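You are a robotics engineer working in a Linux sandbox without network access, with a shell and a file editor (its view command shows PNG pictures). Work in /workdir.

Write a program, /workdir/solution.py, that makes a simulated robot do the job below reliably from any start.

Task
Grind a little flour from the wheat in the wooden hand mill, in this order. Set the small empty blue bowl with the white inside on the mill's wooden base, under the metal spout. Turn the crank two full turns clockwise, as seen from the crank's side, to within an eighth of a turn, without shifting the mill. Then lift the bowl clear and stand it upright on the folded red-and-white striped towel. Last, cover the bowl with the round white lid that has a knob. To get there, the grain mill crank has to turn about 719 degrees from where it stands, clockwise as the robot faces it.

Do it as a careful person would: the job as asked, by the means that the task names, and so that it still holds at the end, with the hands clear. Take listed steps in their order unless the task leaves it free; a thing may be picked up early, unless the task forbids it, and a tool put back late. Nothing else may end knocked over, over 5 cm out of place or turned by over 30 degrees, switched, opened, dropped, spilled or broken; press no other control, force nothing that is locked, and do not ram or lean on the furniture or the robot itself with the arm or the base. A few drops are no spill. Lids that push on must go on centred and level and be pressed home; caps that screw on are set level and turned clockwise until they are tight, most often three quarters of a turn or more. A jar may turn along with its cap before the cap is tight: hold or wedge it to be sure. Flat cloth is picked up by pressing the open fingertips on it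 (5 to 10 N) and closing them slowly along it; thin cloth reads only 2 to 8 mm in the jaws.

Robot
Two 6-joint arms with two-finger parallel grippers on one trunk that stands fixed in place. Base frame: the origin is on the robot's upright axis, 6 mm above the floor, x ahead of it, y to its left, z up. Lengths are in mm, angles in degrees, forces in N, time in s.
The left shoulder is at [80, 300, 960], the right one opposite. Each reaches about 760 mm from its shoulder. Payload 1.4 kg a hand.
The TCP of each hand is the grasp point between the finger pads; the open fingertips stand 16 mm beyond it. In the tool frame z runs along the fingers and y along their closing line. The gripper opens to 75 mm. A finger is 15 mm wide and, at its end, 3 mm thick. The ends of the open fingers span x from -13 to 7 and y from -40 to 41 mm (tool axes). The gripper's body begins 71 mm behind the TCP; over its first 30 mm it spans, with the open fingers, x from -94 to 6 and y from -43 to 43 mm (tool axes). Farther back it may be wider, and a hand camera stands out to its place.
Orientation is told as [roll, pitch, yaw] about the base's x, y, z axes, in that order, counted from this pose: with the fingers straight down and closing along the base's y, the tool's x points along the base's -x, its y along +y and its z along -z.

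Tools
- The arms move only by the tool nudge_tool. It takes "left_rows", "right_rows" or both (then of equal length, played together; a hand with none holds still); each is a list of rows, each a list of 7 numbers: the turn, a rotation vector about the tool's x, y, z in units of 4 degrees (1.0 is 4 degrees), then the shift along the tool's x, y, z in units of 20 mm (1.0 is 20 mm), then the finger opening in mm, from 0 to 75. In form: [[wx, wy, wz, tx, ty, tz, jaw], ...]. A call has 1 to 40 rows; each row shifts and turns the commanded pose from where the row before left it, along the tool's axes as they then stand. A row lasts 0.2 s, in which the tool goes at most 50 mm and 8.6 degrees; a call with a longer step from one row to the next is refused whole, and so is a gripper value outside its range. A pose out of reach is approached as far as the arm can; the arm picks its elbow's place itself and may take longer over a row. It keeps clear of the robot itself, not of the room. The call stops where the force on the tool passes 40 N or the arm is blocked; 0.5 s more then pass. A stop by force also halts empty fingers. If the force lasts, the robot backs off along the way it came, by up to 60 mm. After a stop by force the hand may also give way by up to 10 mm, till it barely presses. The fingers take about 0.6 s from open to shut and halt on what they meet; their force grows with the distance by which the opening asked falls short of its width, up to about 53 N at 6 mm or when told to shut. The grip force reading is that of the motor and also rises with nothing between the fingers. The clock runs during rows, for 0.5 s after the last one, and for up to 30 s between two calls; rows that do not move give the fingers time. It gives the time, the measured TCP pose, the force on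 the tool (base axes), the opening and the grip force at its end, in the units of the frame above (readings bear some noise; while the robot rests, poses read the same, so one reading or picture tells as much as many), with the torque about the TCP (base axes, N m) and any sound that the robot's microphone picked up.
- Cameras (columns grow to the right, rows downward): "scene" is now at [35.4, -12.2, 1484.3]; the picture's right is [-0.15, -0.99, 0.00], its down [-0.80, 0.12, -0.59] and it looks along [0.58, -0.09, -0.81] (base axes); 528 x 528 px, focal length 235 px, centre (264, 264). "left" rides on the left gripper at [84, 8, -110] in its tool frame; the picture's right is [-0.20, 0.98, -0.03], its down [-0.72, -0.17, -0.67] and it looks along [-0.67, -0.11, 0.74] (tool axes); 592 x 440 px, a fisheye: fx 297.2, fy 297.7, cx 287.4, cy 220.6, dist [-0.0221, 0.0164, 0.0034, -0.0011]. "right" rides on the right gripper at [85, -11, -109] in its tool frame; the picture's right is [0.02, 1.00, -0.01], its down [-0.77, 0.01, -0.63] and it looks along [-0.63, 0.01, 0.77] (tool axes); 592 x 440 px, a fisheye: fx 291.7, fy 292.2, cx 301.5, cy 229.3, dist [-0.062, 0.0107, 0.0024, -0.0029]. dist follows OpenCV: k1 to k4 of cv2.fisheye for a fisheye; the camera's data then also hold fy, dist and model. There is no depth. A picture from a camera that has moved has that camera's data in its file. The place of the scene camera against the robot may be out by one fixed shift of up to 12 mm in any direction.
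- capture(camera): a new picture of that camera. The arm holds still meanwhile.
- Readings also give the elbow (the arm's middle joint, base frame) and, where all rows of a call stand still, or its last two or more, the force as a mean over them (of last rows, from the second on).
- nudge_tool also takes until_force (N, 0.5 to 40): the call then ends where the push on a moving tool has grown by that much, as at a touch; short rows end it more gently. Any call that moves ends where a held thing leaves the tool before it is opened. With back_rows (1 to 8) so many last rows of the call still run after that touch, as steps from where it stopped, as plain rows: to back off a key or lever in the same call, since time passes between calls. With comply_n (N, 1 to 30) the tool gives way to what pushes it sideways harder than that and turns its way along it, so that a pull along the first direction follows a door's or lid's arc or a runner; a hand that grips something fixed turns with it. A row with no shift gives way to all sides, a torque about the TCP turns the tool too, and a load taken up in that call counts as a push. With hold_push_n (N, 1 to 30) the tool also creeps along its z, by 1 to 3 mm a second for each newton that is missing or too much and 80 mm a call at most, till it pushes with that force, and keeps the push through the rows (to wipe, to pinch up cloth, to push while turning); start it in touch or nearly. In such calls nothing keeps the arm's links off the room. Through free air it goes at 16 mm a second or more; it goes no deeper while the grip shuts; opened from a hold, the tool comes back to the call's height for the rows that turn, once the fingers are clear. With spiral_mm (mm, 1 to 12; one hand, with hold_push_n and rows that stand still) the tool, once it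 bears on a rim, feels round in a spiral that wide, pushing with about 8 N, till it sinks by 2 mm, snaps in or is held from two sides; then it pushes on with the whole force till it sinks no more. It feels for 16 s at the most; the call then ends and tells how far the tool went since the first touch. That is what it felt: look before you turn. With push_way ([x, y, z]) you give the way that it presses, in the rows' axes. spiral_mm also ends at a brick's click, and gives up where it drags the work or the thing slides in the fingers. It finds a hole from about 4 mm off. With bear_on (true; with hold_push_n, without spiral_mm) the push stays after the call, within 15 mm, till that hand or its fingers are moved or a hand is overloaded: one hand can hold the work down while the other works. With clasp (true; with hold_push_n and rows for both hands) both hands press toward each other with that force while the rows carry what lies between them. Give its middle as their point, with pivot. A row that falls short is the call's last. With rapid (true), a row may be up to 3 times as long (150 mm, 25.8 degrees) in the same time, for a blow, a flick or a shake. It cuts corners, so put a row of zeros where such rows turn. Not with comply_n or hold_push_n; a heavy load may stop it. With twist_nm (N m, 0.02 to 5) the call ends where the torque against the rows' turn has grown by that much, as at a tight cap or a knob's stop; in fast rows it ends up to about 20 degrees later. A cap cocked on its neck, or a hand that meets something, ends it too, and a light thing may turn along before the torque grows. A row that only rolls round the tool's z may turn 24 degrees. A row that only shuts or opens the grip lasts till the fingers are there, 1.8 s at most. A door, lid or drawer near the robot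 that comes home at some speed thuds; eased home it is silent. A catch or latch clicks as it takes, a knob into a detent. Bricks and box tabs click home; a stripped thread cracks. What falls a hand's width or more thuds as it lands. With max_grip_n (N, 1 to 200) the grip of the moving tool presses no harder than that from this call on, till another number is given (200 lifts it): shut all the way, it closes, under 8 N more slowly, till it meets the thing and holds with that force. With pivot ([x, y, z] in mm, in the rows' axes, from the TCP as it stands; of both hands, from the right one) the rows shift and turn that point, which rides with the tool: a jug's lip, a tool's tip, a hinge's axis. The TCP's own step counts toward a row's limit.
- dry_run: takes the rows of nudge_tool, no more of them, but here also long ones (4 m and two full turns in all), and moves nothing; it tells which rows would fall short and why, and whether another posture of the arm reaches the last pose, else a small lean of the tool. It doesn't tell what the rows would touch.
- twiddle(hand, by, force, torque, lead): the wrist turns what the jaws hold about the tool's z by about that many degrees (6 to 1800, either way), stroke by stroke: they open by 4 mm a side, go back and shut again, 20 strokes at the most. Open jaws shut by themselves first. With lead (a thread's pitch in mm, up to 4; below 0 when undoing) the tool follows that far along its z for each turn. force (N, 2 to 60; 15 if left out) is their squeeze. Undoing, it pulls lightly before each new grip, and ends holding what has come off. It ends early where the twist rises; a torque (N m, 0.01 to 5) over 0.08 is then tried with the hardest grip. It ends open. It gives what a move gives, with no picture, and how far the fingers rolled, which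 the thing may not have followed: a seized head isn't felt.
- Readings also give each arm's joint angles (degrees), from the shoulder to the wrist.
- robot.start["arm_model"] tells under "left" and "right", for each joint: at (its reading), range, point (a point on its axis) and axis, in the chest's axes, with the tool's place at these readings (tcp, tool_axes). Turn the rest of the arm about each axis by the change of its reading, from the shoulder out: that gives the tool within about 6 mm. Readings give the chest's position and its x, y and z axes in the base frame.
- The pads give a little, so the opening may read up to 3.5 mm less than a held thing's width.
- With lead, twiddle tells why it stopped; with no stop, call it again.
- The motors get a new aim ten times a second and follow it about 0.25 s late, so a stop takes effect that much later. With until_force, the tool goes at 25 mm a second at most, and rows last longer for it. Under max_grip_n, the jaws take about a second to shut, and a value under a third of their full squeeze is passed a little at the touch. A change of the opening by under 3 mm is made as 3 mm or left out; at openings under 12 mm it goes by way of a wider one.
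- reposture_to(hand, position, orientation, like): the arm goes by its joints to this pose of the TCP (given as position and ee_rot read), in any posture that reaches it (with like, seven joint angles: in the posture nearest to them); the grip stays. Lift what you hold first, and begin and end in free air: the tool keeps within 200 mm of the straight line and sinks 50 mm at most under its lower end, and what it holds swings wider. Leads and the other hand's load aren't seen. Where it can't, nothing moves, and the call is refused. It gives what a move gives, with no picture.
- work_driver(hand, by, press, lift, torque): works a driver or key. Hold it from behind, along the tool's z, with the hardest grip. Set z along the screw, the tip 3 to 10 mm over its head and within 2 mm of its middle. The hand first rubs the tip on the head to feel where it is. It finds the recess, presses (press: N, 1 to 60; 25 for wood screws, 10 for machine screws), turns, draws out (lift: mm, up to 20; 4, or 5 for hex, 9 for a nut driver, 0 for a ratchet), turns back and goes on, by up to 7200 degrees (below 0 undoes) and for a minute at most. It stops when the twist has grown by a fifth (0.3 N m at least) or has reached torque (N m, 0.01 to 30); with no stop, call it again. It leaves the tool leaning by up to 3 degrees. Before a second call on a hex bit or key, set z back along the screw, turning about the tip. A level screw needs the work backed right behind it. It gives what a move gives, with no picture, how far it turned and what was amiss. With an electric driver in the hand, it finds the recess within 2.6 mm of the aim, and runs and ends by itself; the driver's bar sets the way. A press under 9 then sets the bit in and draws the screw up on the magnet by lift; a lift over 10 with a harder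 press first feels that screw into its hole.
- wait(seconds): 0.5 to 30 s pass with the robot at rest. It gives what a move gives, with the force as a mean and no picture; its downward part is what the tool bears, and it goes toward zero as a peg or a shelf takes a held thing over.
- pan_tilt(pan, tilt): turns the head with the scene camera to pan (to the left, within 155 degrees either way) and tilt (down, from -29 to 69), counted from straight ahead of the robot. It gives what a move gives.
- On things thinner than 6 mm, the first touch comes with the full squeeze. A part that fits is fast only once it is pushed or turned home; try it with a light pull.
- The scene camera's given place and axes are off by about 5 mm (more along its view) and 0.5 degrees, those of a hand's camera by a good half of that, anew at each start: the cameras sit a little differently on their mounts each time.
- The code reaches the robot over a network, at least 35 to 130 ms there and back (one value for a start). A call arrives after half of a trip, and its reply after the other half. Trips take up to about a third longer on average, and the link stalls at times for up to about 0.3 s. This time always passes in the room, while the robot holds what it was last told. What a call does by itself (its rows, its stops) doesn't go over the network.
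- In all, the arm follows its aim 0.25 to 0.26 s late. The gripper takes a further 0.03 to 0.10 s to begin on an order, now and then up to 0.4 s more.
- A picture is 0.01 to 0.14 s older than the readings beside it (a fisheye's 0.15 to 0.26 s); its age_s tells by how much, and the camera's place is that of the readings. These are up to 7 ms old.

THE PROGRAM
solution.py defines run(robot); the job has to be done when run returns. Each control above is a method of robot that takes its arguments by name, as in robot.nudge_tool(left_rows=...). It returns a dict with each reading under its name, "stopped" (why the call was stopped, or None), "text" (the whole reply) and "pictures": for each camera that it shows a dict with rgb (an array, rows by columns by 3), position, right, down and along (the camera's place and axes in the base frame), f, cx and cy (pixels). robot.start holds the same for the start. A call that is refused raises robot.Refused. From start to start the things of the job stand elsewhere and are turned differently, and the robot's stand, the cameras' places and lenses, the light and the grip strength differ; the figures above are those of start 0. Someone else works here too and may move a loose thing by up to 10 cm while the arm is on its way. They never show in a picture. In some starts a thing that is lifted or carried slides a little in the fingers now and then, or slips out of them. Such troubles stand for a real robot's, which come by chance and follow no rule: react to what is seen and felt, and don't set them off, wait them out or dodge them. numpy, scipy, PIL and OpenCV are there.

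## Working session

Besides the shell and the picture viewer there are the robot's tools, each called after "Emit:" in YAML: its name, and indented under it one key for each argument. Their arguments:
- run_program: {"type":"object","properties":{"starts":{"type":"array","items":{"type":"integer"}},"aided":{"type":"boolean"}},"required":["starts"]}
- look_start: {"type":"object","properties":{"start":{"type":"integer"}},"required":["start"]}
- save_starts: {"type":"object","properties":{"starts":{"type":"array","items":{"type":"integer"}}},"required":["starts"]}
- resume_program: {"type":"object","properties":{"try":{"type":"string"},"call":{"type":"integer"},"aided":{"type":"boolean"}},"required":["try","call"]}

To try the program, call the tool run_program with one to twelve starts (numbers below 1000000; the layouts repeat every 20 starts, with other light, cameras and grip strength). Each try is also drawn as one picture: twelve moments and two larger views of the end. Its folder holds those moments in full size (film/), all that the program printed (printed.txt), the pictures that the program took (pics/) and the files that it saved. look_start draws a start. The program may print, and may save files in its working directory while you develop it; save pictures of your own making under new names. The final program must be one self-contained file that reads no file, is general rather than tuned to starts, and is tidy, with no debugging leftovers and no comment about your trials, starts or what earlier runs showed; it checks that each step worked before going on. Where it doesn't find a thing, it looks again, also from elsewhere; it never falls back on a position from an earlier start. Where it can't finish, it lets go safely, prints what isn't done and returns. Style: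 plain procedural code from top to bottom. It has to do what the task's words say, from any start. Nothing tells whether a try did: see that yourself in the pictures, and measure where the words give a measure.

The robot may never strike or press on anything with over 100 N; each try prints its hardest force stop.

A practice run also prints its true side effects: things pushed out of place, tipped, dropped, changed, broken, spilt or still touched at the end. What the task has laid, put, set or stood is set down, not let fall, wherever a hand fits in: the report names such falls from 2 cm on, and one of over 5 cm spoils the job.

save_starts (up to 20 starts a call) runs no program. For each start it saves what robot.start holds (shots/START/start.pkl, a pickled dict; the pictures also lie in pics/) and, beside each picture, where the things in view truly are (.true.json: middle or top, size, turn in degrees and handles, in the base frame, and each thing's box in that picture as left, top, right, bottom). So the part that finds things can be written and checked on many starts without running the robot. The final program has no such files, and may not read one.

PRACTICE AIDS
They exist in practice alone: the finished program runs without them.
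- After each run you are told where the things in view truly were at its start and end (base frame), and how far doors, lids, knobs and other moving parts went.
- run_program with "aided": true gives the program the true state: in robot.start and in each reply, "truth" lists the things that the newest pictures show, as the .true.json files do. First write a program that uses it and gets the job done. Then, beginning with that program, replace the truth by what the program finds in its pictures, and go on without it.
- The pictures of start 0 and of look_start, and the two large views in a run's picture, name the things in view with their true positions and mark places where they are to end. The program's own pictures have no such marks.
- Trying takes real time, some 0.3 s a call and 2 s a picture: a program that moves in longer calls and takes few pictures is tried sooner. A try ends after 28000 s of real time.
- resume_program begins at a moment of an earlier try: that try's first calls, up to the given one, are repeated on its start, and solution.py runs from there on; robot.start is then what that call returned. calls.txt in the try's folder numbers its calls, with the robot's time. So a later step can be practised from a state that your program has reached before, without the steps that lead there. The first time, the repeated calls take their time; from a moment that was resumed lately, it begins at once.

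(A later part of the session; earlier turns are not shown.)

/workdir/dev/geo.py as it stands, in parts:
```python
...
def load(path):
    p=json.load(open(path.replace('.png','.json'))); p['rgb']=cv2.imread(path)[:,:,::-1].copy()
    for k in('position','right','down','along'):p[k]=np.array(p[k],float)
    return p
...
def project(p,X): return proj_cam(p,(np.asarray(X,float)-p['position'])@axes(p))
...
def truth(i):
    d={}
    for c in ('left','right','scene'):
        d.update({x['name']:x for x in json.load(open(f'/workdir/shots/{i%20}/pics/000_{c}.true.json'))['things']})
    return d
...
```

```bash
cd /workdir && cut -c1-220 runs/007_start0/calls.txt | sed -n 105,160p; cat dev/shape.py; cat dev/geo.py; cat dev/tile.py
```

```text
105 186.8 s nudge_tool
106 187.7 s nudge_tool
107 188.5 s nudge_tool
108 192.3 s nudge_tool
109 197.4 s nudge_tool
110 198.8 s nudge_tool
111 200.5 s nudge_tool
112 201.6 s wait
113 201.7 s capture
114 205.4 s nudge_tool
115 205.7 s capture
116 215.8 s nudge_tool
117 216.9 s wait
118 217.0 s capture
119 217.9 s nudge_tool
120 219.0 s wait
121 219.2 s capture
122 220.2 s nudge_tool
123 221.3 s wait
124 221.4 s capture
125 222.7 s nudge_tool
126 224.6 s nudge_tool
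127 230.5 s nudge_tool
128 230.6 s capture
129 239.9 s nudge_tool
130 241.0 s wait
131 241.1 s capture
132 242.0 s nudge_tool
133 243.2 s wait
134 243.3 s capture
135 244.2 s nudge_tool
136 245.4 s wait
137 245.5 s capture
138 246.8 s nudge_tool
139 248.6 s nudge_tool
140 255.1 s nudge_tool
141 255.2 s capture
142 266.3 s nudge_tool
143 267.4 s wait
144 267.6 s capture
145 268.5 s nudge_tool
146 269.6 s wait
147 269.7 s capture
148 270.6 s nudge_tool
149 271.7 s wait
150 271.8 s capture
151 273.1 s nudge_tool
152 274.9 s nudge_tool
153 280.6 s nudge_tool
154 280.7 s capture
155 285.8 s nudge_tool
156 286.9 s wait
157 287.0 s capture
158 288.3 s nudge_tool
159 289.9 s nudge_tool
160 290.7 s nudge_tool
import sys; sys.path.insert(0,'dev')
from ortho import *
from kin import *
from scipy.optimize import minimize
BRIGHT=np.array([1,0,0.])/50; WARM=np.array([1,-1,0.])/25; BLUE=np.array([0,-1,1.])/12; WHITE=np.array([1.3,0,-1.])/30
def ring(c,half,corner,n=48):
    a=np.linspace(0,2*np.pi,256,endpoint=False)+np.pi/256; d=np.c_[np.cos(a),np.sin(a)]
    xy=d*half if corner is None else d*corner+np.sign(d)*(np.array(half)-corner)
    xy=np.vstack([xy,xy[:1]]); s=np.r_[0,np.linalg.norm(np.diff(xy,axis=0),axis=1).cumsum()]; t=np.linspace(0,s[-1],n+1)
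    return np.c_[np.interp(t,s,xy[:,0]),np.interp(t,s,xy[:,1]),0*t]+c
def edges(line,look,eye=None,side=0):
    E=np.c_[line[:-1],line[1:],np.tile(look,(len(line)-1,1))]
    if side:
        n=np.cross(line[1:]-line[:-1],UP); v=(eye-line[:-1])*[1,1,0]
        f=(n*v).sum(1)/np.linalg.norm(n,axis=1)/np.linalg.norm(v,axis=1)
        E[:,6:]*=np.clip(f*np.sign(side)*5-abs(side)+1,0,1)[:,None]
    return E
masks={}
for h in('left','right'):
    L=[V[int(f.split('/')[-1][:3])]['rgb'].astype(float) for f in S['fs'][3:] if h in f]
    ch=np.percentile([l.max(2)-l.min(2) for l in L],85,axis=0)
    masks[h]=cv2.GaussianBlur(cv2.erode((cv2.GaussianBlur(ch,(0,0),2)>20).astype(np.uint8),np.ones((11,11))).astype(np.float32),(0,0),2)
for f in S['fs'][3:]:
    p=V[int(f.split('/')[-1][:3])]; p['mask']=masks['left' if 'left' in f else 'right']
    for w in(1,2,4): p[w]=cv2.GaussianBlur(p['rgb'].astype(np.float32),(0,0),w*.7)
from scipy.ndimage import map_coordinates as mc
def samp(im,uv): return np.stack([mc(im[...,k],[uv[:,1]-.5,uv[:,0]-.5],order=1) for k in range(im.shape[2])],1)
def resp(p,E,o,Fm,w):
    a=project(p,o+s0*E[:,:3]@Fm.T);b=project(p,o+s0*E[:,3:6]@Fm.T); d=b-a; n=d[:,::-1]*[1,-1]/(np.linalg.norm(d,axis=1,keepdims=True)+1e-6); m=(a+b)/2
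    r=((samp(p[w],m+w*n)-samp(p[w],m-w*n))*E[:,6:]).sum(1)
    return r/(1+abs(r))*samp(p['mask'][...,None],m)[:,0],m
def mill(k,eye):
    E=[edges(ring([0,-60,k['b0']],[k['bu'],k['bv']],k['bc']),WARM,eye,1),edges(ring([0,-60,k['b1']],[k['bu']-k['ch'],k['bv']-k['ch']],k['bc']),WARM,eye,-1)]
    E[1][E[1][:,1]<-30,6:]=0
    for w in(k['w0'],k['w1']):
        for s in(1,-1): E.append(edges(ring([0,k['hv0'],w+s*k['bw']],[k['hu'],k['hv']],k['hc'],32),s*BRIGHT,eye,2))
    E.append(edges(ring([0,0,0],[k['dr']]*2,None,24)@turn('y',-90).T+[k['du'],k['hv0'],149],-BRIGHT))
    if eye[2]>300: E.append(edges(ring([0,k['pv'],k['pw']],[k['pr']]*2,None,32),WARM,eye,-1))
    return np.vstack(E)
def bowl(k,eye):
    Z=turn('z',k['yaw']).T@turn('x',k['tx'])@turn('y',k['ty'])
    return np.vstack([edges(ring([0,0,49],[k['a'],k['b']],None)@Z,WHITE,eye,-1),edges(ring([0,0,k['wn']],[k['a']+k['dn'],k['b']+k['dn']],None)@Z,WHITE,eye,1),edges(ring([0,0,k['wo']],[k['a']+k['do'],k['b']+k['do']],None)@Z,BLUE+[0,0,1/60],eye,-1)])
def lid(k,eye):
    return np.vstack([edges(ring([0,0,k['w1']],[k['r']]*2,None),BRIGHT/3,eye,-1),edges(ring([0,0,10],[k['r']]*2,None),BRIGHT/3,eye,1)])
def fit(model,k,o,Fm,views):
    names=list(k); x=np.r_[0,0,0,list(k.values())].astype(float)
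    def cost(x,w):
        kk=dict(zip(names,x[3:])); Fk=Fm@turn('z',kk.get('Y',0)); return -sum(resp(V[n],model(kk,(V[n]['position']-o)@Fm/s0),o+x[:3],Fk,w)[0].sum() for n in views)
    for w in(4,2,1): x=minimize(cost,x,args=(w,),method='BFGS',options=dict(eps=.02,maxiter=25)).x
    k=dict(zip(names,x[3:])); print(model.__name__,x[:3].round(1),{a:round(float(b),1) for a,b in k.items()})
    return k,o+x[:3],Fm@turn('z',k.get('Y',0))
res=[(mill,*fit(mill,dict(Y=0,b0=1,b1=19,bu=90,bv=130,bc=45,ch=3,w0=111,w1=186,bw=3,hv0=-120,hu=56,hv=50,hc=20,dr=24,du=-60,pv=-110,pw=262,pr=58),O,F,[25,29,43,47,51,54,62,68,71,75,78,82,86,94,98,108,115,122])),
(bowl,*fit(bowl,dict(yaw=75,tx=0,ty=0,a=55,b=52,wn=50,dn=0,wo=49,do=3),np.array([455,-54,835.]),np.eye(3),[18,25,29,51,54,58,75,78,82,94,98])),
(lid,*fit(lid,dict(w1=14,r=66.5),np.array([484,170,835.]),np.eye(3),[11,14,18,22,91,82,78]))]
out=[]
for n in(25,51,82,94,11,78):
    p=V[n]; im=p['rgb'][:,:,::-1].copy()
    for model,k,o,Fm in res:
        E=model(k,(p['position']-o)@Fm/s0); E=E[np.abs(E[:,6:]).sum(1)>0]; r,m=resp(p,E,o,Fm,1)
        for u,v in zip(m,r): cv2.circle(im,tuple(((u-.5)*8).astype(int).tolist()),4,(0,255,0) if v>.15 else (255,0,255),-1,shift=3)
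    out.append(im[::-1,::-1])
cv2.imwrite('dev/t.png',np.vstack([np.hstack(out[:3]),np.hstack(out[3:])]))
import numpy as np, cv2, json
from scipy.spatial.transform import Rotation as Rot
def load(path):
    p=json.load(open(path.replace('.png','.json'))); p['rgb']=cv2.imread(path)[:,:,::-1].copy()
    for k in('position','right','down','along'):p[k]=np.array(p[k],float)
    return p
def axes(p):
    u,_,v=np.linalg.svd(np.array([p['right'],p['down'],p['along']],float).T); return u@v
def proj_cam(p,c):
    if p.get('model')=='fisheye':
        r=np.hypot(c[...,0],c[...,1])+1e-9; th=np.arctan2(r,c[...,2]); k=p['dist']; t2=np.minimum(th,1.5)**2
        s=th*(1+t2*(k[0]+t2*(k[1]+t2*(k[2]+t2*k[3]))))/r
    else: s=1/np.maximum(c[...,2],1e-6)
    return np.stack([p['cx']+p['f']*s*c[...,0],p['cy']+p.get('fy',p['f'])*s*c[...,1]],-1)
def project(p,X): return proj_cam(p,(np.asarray(X,float)-p['position'])@axes(p))
def ray_cam(p,uv):
    uv=np.asarray(uv,float); x=(uv[...,0]-p['cx'])/p['f']; y=(uv[...,1]-p['cy'])/p.get('fy',p['f'])
    if p.get('model')=='fisheye':
        d=np.hypot(x,y)+1e-9; th=d.copy(); k=p['dist']
        for _ in range(12):
            t2=th**2; th=d/(1+t2*(k[0]+t2*(k[1]+t2*(k[2]+t2*k[3]))))
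        return np.stack([x/d*np.sin(th),y/d*np.sin(th),np.cos(th)],-1)
    v=np.stack([x,y,np.ones_like(x)],-1); return v/np.linalg.norm(v,axis=-1,keepdims=True)
def ray(p,uv): return ray_cam(p,uv)@axes(p).T
def on_plane(p,uv,z):
    d=ray(p,uv); return p['position']+d*((z-p['position'][2])/d[...,2])[...,None]
def truth(i):
    d={}
    for c in ('left','right','scene'):
        d.update({x['name']:x for x in json.load(open(f'/workdir/shots/{i%20}/pics/000_{c}.true.json'))['things']})
    return d
def circle(c,r,n=60):
    a=np.linspace(0,2*np.pi,n); return np.array(c,float)+r*np.stack([np.cos(a),np.sin(a),0*a],-1)
import sys,cv2,numpy as np
out=sys.argv[1]; cols=int(sys.argv[2]); sc=float(sys.argv[3])
ims=[cv2.imread(f) if ("scene" in f or "film" in f or "/pics/" not in f) else cv2.imread(f)[::-1,::-1] for f in sys.argv[4:]]
H=max(i.shape[0] for i in ims);W=max(i.shape[1] for i in ims)
T=[]
for i,f in zip(ims,sys.argv[4:]):
    c=np.zeros((H,W,3),np.uint8);c[:i.shape[0],:i.shape[1]]=i
    c=cv2.resize(c,None,fx=sc,fy=sc,interpolation=cv2.INTER_CUBIC if sc>1 else cv2.INTER_AREA)
    cv2.putText(c,f.replace('runs/','').replace('/pics','')[-34:],(3,12),0,0.4,(0,255,255),1);T.append(c)
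while len(T)%cols:T.append(T[0]*0)
cv2.imwrite(out,np.vstack([np.hstack(T[i:i+cols]) for i in range(0,len(T),cols)]))
```

```bash
cd /workdir && python -c "
import pickle,numpy as np
np.set_printoptions(precision=1,suppress=True,linewidth=200)
L=pickle.load(open('runs/007_start0/log.pkl','rb'))
for i,l in enumerate(L):
    r=l['reply']
    print(i,l['name'],l['held'],r['t'],r['right_position'],r['right_ee_rot'],r['right_joint angles'],r['stopped'],r['right_wrist_force'])
print(L[20]['things'])
print(L[20]['reply'].keys())
"
```

```text
0 scene False 11.0 [227.5, -396.8, 1069.2] [0.2, -45.0, -30.1] [-30.4, -44.7, 0.0, 119.3, 60.4, 89.6, -0.2] None [1.8, 2.9, 4.3]
1 scene False 12.4 [246.1, -350.7, 1067.6] [0.2, -44.9, -15.1] [-15.7, -44.9, 0.0, 119.7, 60.3, 89.3, -0.5] None [0.1, -2.4, 2.2]
2 bowl False 20.4 [421.1, -18.1, 938.6] [-15.7, -35.7, 49.8] [42.7, 18.4, 0.0, 98.4, 26.1, 101.5, -5.9] None [-3.0, -3.8, -1.3]
3 bowl True 30.2 [415.4, -23.4, 875.2] [-11.9, -33.5, 47.3] [41.6, 22.9, 0.0, 105.8, 16.9, 98.7, -4.9] None [-0.6, 0.3, -4.0]
4 bowl True 33.8 [531.0, -88.4, 907.2] [-11.5, -35.3, 31.2] [27.5, 33.5, 0.0, 82.8, 27.9, 99.4, -3.1] None [-4.6, -1.9, -2.0]
5 mill False 33.8 [531.0, -88.4, 907.2] [-11.5, -35.3, 31.2] [27.5, 33.5, 0.0, 82.8, 27.9, 99.4, -3.1] None [-4.6, -1.9, -2.0]
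6 bowl False 49.6 [553.5, -110.4, 949.4] [-15.0, -39.1, 31.9] [24.7, 31.2, 0.0, 78.8, 29.6, 100.4, -5.7] None [0.2, 0.6, -1.9]
7 scene False 57.7 [246.2, -350.1, 1069.3] [0.0, -44.9, -14.7] [-15.4, -44.7, 0.0, 119.3, 60.5, 89.4, -0.5] None [-1.7, -2.8, -1.0]
8 mill False 62.9 [389.1, -335.2, 969.8] [-60.1, -37.0, 48.8] [13.0, -21.4, 0.0, 150.7, -11.3, 121.9, -33.3] None [-0.3, -0.7, 2.0]
9 mill False 65.8 [440.2, -337.4, 965.0] [-61.3, -38.6, 47.5] [10.8, -7.1, 0.0, 143.1, -19.9, 121.7, -33.3] None [-2.0, 0.3, 0.9]
10 mill False 82.5 [445.8, -268.2, 898.2] [-61.1, -39.6, 46.4] [24.0, 10.6, 0.0, 143.2, -32.8, 133.9, -24.0] None [-0.2, -1.5, 1.6]
11 mill False 99.4 [449.4, -199.4, 969.0] [-60.5, -39.2, 47.0] [34.4, 5.9, 0.0, 125.5, -3.8, 141.4, -15.7] None [-1.0, -1.6, 0.2]
12 mill False 116.7 [447.7, -268.3, 1040.7] [-59.7, -39.1, 48.4] [22.9, -8.7, 0.0, 123.8, 5.6, 130.0, -25.9] None [0.5, 0.4, 1.8]
13 mill False 133.9 [446.5, -335.6, 969.8] [-60.3, -39.6, 48.6] [9.8, -7.5, 0.0, 141.7, -18.5, 118.6, -33.4] None [0.5, -0.6, 2.6]
14 mill False 150.9 [443.1, -266.9, 898.7] [-60.2, -38.9, 48.7] [23.6, 8.9, 0.0, 144.7, -32.8, 130.9, -25.8] None [-1.7, -0.9, 1.4]
15 mill False 167.7 [446.2, -199.3, 970.2] [-60.1, -39.0, 49.2] [34.4, 4.0, 0.0, 127.4, -5.0, 139.3, -17.7] None [-2.1, -2.2, 0.2]
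16 mill False 185.7 [449.6, -263.9, 1042.4] [-59.4, -39.9, 50.7] [22.6, -9.6, 0.0, 124.4, 4.6, 127.3, -27.0] None [-0.2, 0.2, 1.8]
17 mill False 201.6 [396.4, -326.6, 970.6] [69.1, -28.8, -51.3] [-30.7, -7.9, 0.0, 144.7, -14.3, 35.5, 32.1] None [3.1, 0.0, 0.7]
18 scene False 205.4 [259.5, -366.4, 1068.9] [0.9, -43.4, -9.7] [-25.0, -39.1, 0.0, 117.0, 59.9, 78.6, -11.3] None [-0.5, 2.7, -5.0]
19 bowl False 216.9 [526.0, -92.8, 962.5] [-15.6, -38.9, 40.3] [27.2, 25.8, 0.0, 84.1, 29.1, 97.1, -10.3] None [-5.8, -2.3, -1.4]
20 bowl False 219.0 [534.1, -90.3, 964.3] [-13.3, -39.4, 37.9] [26.5, 27.8, 0.0, 80.6, 30.7, 96.0, -8.8] None [-5.0, -1.7, -0.8]
21 bowl False 221.3 [533.9, -90.1, 964.0] [-12.6, -39.5, 37.0] [26.4, 27.9, 0.0, 80.4, 31.0, 95.8, -8.2] None [-5.1, -2.1, -1.3]
22 scene False 230.5 [258.1, -368.1, 1075.4] [0.0, -43.6, -8.8] [-25.5, -38.8, 0.0, 115.4, 61.0, 78.5, -12.3] None [-0.2, -1.7, 0.3]
23 bowl False 241.0 [526.9, -92.1, 961.2] [-12.3, -38.4, 39.8] [26.1, 26.8, 0.0, 82.3, 31.0, 93.7, -10.7] None [-3.4, -1.8, -0.8]
24 bowl False 243.2 [528.7, -91.1, 962.4] [-11.9, -39.1, 40.1] [25.9, 26.7, 0.0, 82.3, 30.5, 92.8, -11.0] None [-1.0, 0.8, 0.1]
25 bowl False 245.4 [528.7, -91.0, 962.4] [-12.0, -39.1, 40.4] [25.9, 26.8, 0.0, 82.2, 30.5, 92.7, -11.2] None [-3.0, -0.2, -0.7]
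26 scene False 255.1 [256.9, -367.7, 1075.7] [-0.2, -43.8, -8.8] [-25.6, -39.3, 0.0, 115.6, 61.0, 78.6, -12.3] None [1.0, 2.1, 2.1]
27 bowl False 267.4 [531.2, -90.6, 963.1] [-11.7, -39.5, 36.0] [26.3, 27.4, 0.0, 81.3, 30.7, 95.4, -7.5] None [-4.6, -3.1, -0.6]
28 bowl False 269.6 [532.4, -90.0, 963.7] [-11.8, -39.2, 36.3] [26.4, 27.9, 0.0, 80.3, 31.5, 95.5, -7.7] None [-5.5, -1.6, -1.2]
29 bowl False 271.7 [533.0, -89.6, 963.9] [-11.9, -39.4, 36.3] [26.4, 27.9, 0.0, 80.3, 31.2, 95.5, -7.7] None [-0.9, -0.5, 0.5]
30 scene False 280.6 [260.5, -370.1, 1076.1] [-0.2, -44.1, -9.1] [-25.5, -38.7, 0.0, 115.5, 60.2, 78.9, -11.9] None [1.2, -0.2, 1.0]
31 lid False 286.9 [260.2, -369.9, 1076.0] [-0.1, -44.0, -9.3] [-25.5, -38.7, 0.0, 115.5, 60.3, 78.9, -11.8] None [0.4, 0.0, 1.9]
32 lid True 296.1 [260.2, -369.9, 1076.0] [-0.1, -44.0, -9.3] [-25.5, -38.7, 0.0, 115.5, 60.3, 78.9, -11.8] None [1.6, 0.2, 2.4]
33 lid True 302.8 [260.2, -369.9, 1076.0] [-0.1, -44.0, -9.3] [-25.5, -38.7, 0.0, 115.5, 60.3, 78.9, -11.8] None [1.2, 0.2, 1.2]
34 bowl False 302.8 [260.2, -369.9, 1076.0] [-0.1, -44.0, -9.3] [-25.5, -38.7, 0.0, 115.5, 60.3, 78.9, -11.8] None [1.2, 0.2, 1.2]
35 lid True 305.4 [260.2, -369.9, 1076.0] [-0.1, -44.0, -9.3] [-25.5, -38.7, 0.0, 115.5, 60.3, 78.9, -11.8] None [1.5, -0.2, 2.1]
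36 bowl False 305.4 [260.2, -369.9, 1076.0] [-0.1, -44.0, -9.3] [-25.5, -38.7, 0.0, 115.5, 60.3, 78.9, -11.8] None [1.5, -0.2, 2.1]
37 lid True 307.6 [260.2, -369.9, 1076.0] [-0.1, -44.0, -9.3] [-25.5, -38.7, 0.0, 115.5, 60.3, 78.9, -11.8] None [0.7, -0.3, 2.4]
38 bowl False 307.6 [260.2, -369.9, 1076.0] [-0.1, -44.0, -9.3] [-25.5, -38.7, 0.0, 115.5, 60.3, 78.9, -11.8] None [0.7, -0.3, 2.4]
39 lid False 324.3 [260.2, -369.9, 1076.0] [-0.1, -44.0, -9.3] [-25.5, -38.7, 0.0, 115.5, 60.3, 78.9, -11.8] None [0.8, 0.9, 1.8]
40 scene False 334.3 [260.1, -369.9, 1076.0] [-0.1, -44.0, -9.3] [-25.5, -38.7, 0.0, 115.5, 60.3, 78.9, -11.8] None [1.4, 0.0, 2.1]
{'lid': (array([484. , 170. , 834.5]), array([[1., 0., 0.],
       [0., 1., 0.],
       [0., 0., 1.]])), 'towel': (array([604.,   2., 835.]), array([[ 1., -0.,  0.],
       [ 0.,  1.,  0.],
       [ 0.,  0.,  1.]])), 'mill': (array([ 566.9, -158.7,  835. ]), array([[ 1. ,  0.1,  0. ],
       [-0.1,  1. ,  0. ],
       [ 0. ,  0. ,  1. ]])), 'bowl': (array([ 567. , -148. ,  858.5]), array([[1., 0., 0.],
       [0., 1., 0.],
       [0., 0., 1.]]))}
dict_keys(['stopped', 't', 'left_position', 'left_ee_rot', 'left_wrist_force', 'left_mean force', 'left_wrist_torque', 'left_width', 'left_gripper_force', 'left_joint angles', 'left_elbow', 'right_position', 'right_ee_rot', 'right_wrist_force', 'right_mean force', 'right_wrist_torque', 'right_width', 'right_gripper_force', 'right_joint angles', 'right_elbow', 'chest position', 'chest axes', 'head pan, tilt'])
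```

```bash
cd /workdir && cat > dev/crops.py <<'E'
import sys; sys.path.insert(0,'dev')
from geo import *
T=[]
for i in [0,2,3,5,6,8,10,12,13,14,17,18]:
    p=load(f'shots/{i}/pics/000_scene.png'); t=truth(i)
    c=np.mean([project(p,t[n]['centre']) for n in ('prep bowl','grain mill','folded tea towel','cereal dispenser lid') if n in t],0)
    im=cv2.getRectSubPix(p['rgb'][:,:,::-1].copy(),(240,170),tuple(np.round(c)+.5))
    T.append(cv2.resize(im,None,fx=2,fy=2,interpolation=cv2.INTER_CUBIC))
cv2.imwrite('dev/t.png',np.vstack([np.hstack(T[i:i+3]) for i in range(0,12,3)]))
E
python dev/crops.py; ls runs/007_start0/pics | grep png | tr '\n' ' '
```

```text
000_left.png 000_right.png 000_scene.png 006_scene.png 008_scene.png 012_right.png 020_right.png 024_right.png 043_right.png 046_scene.png 050_right.png 053_right.png 063_right.png 075_right.png 086_right.png 095_right.png 106_right.png 117_right.png 128_right.png 138_right.png 141_scene.png 145_right.png 148_right.png 151_right.png 156_scene.png 159_right.png 163_right.png 166_right.png 170_scene.png 173_right.png 177_right.png 180_right.png 184_scene.png 187_left.png 195_left.png 198_left.png 201_left.png 204_left.png 221_left.png 225_scene.png 
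```

View /workdir/dev/t.png

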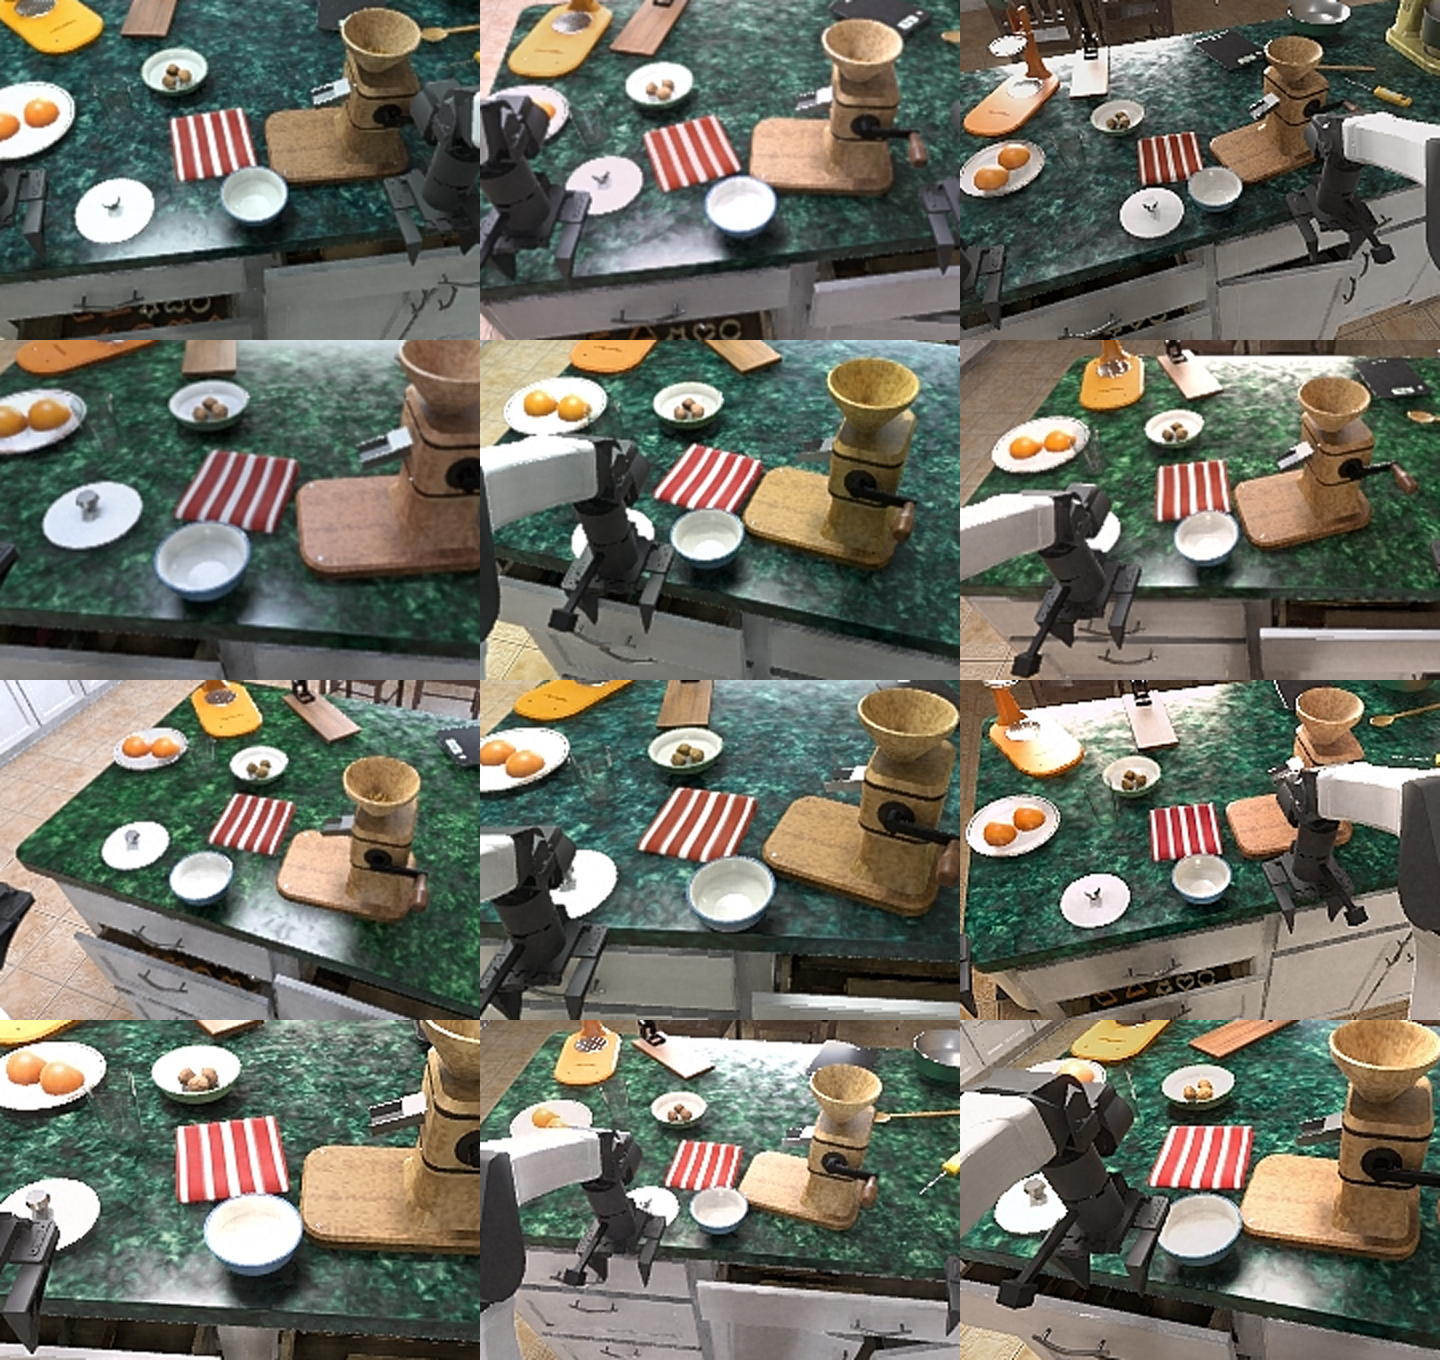

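```bash
cd /workdir && cat dev/ortho.py | head -30; python dev/tile.py dev/t.png 3 1.0 runs/003_start0/pics/{025,047,062,082,098,115}_*.png
```

```text
import sys,pickle; sys.path.insert(0,'dev')
from geo import *
from kin import turn
S=pickle.load(open('runs/003_start0/sfm.pkl','rb')); T=truth(0)
V={}
for f,C,R in zip(S['fs'],S['C'],S['R']):
    p=load(f); p['position']=C; p['right'],p['down'],p['along']=R.T; V[int(f.split('/')[-1][:3])]=p
s0=242/262
O=np.array([567,-159,835.]); F=turn('z',-3.3)
def ortho(p,org,ex,ey,xr,yr,k=3,grid=20,O=O):
    xs=np.arange(xr[0],xr[1],1/k);ys=np.arange(yr[1],yr[0],-1/k)
    X=np.array(org)+xs[None,:,None]*np.array(ex)+ys[:,None,None]*np.array(ey)
    uv=(project(p,O+s0*X@F.T)-.5).astype(np.float32)
    im=cv2.remap((255*(p['rgb'][:,:,::-1]/255.)**.7).astype(np.uint8),uv[...,0],uv[...,1],cv2.INTER_CUBIC)
    for x in range(-400,400,grid):
        for y in range(-400,400,grid): cv2.circle(im,(int((x-xr[0])*k),int((yr[1]-y)*k)),1,(0,255,255),-1)
        cv2.putText(im,str(x),(int((x-xr[0])*k)-8,10),0,.35,(255,0,255),1); cv2.putText(im,str(x),(0,int((yr[1]-x)*k)+4),0,.35,(255,0,255),1)
    return im
if __name__=='__main__':
    a=[ortho(V[n],[0,0,24.5],[0,-1,0],[1,0,0],(-100,220),(-110,110),k=2) for n in(25,78,86)]
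    b=[ortho(V[n],[u,0,0],[0,-1,0],[0,0,1],(-100,220),(-10,290),k=2) for n,u in((58,0),(51,-50),(108,0))]
    cv2.imwrite('dev/t.png',np.vstack([np.hstack(a),np.hstack(b)]))
    c=T['grain mill crank']
    for i in range(20):
        T=truth(i)
        try:
            c=T['grain mill crank'];m=T['grain mill'];s=m['size'][2]/262;o=np.array(T["grain mill's tray"]['top']);o[2]=m['foot_top_z'][0];Fm=turn('z',m['yaw']-180)
            if i%3==0:print(i,*[((np.array(x)-o)@Fm/s).round(1) for x in(T["grain mill's tray"]['top'],m['centre'],c['pivot'],c['handles'][0],c['centre'])],*[(np.array(T[n]['size'])/s).round(1) for n in('grain mill','prep bowl','cereal dispenser lid')])
        except KeyError: pass
```

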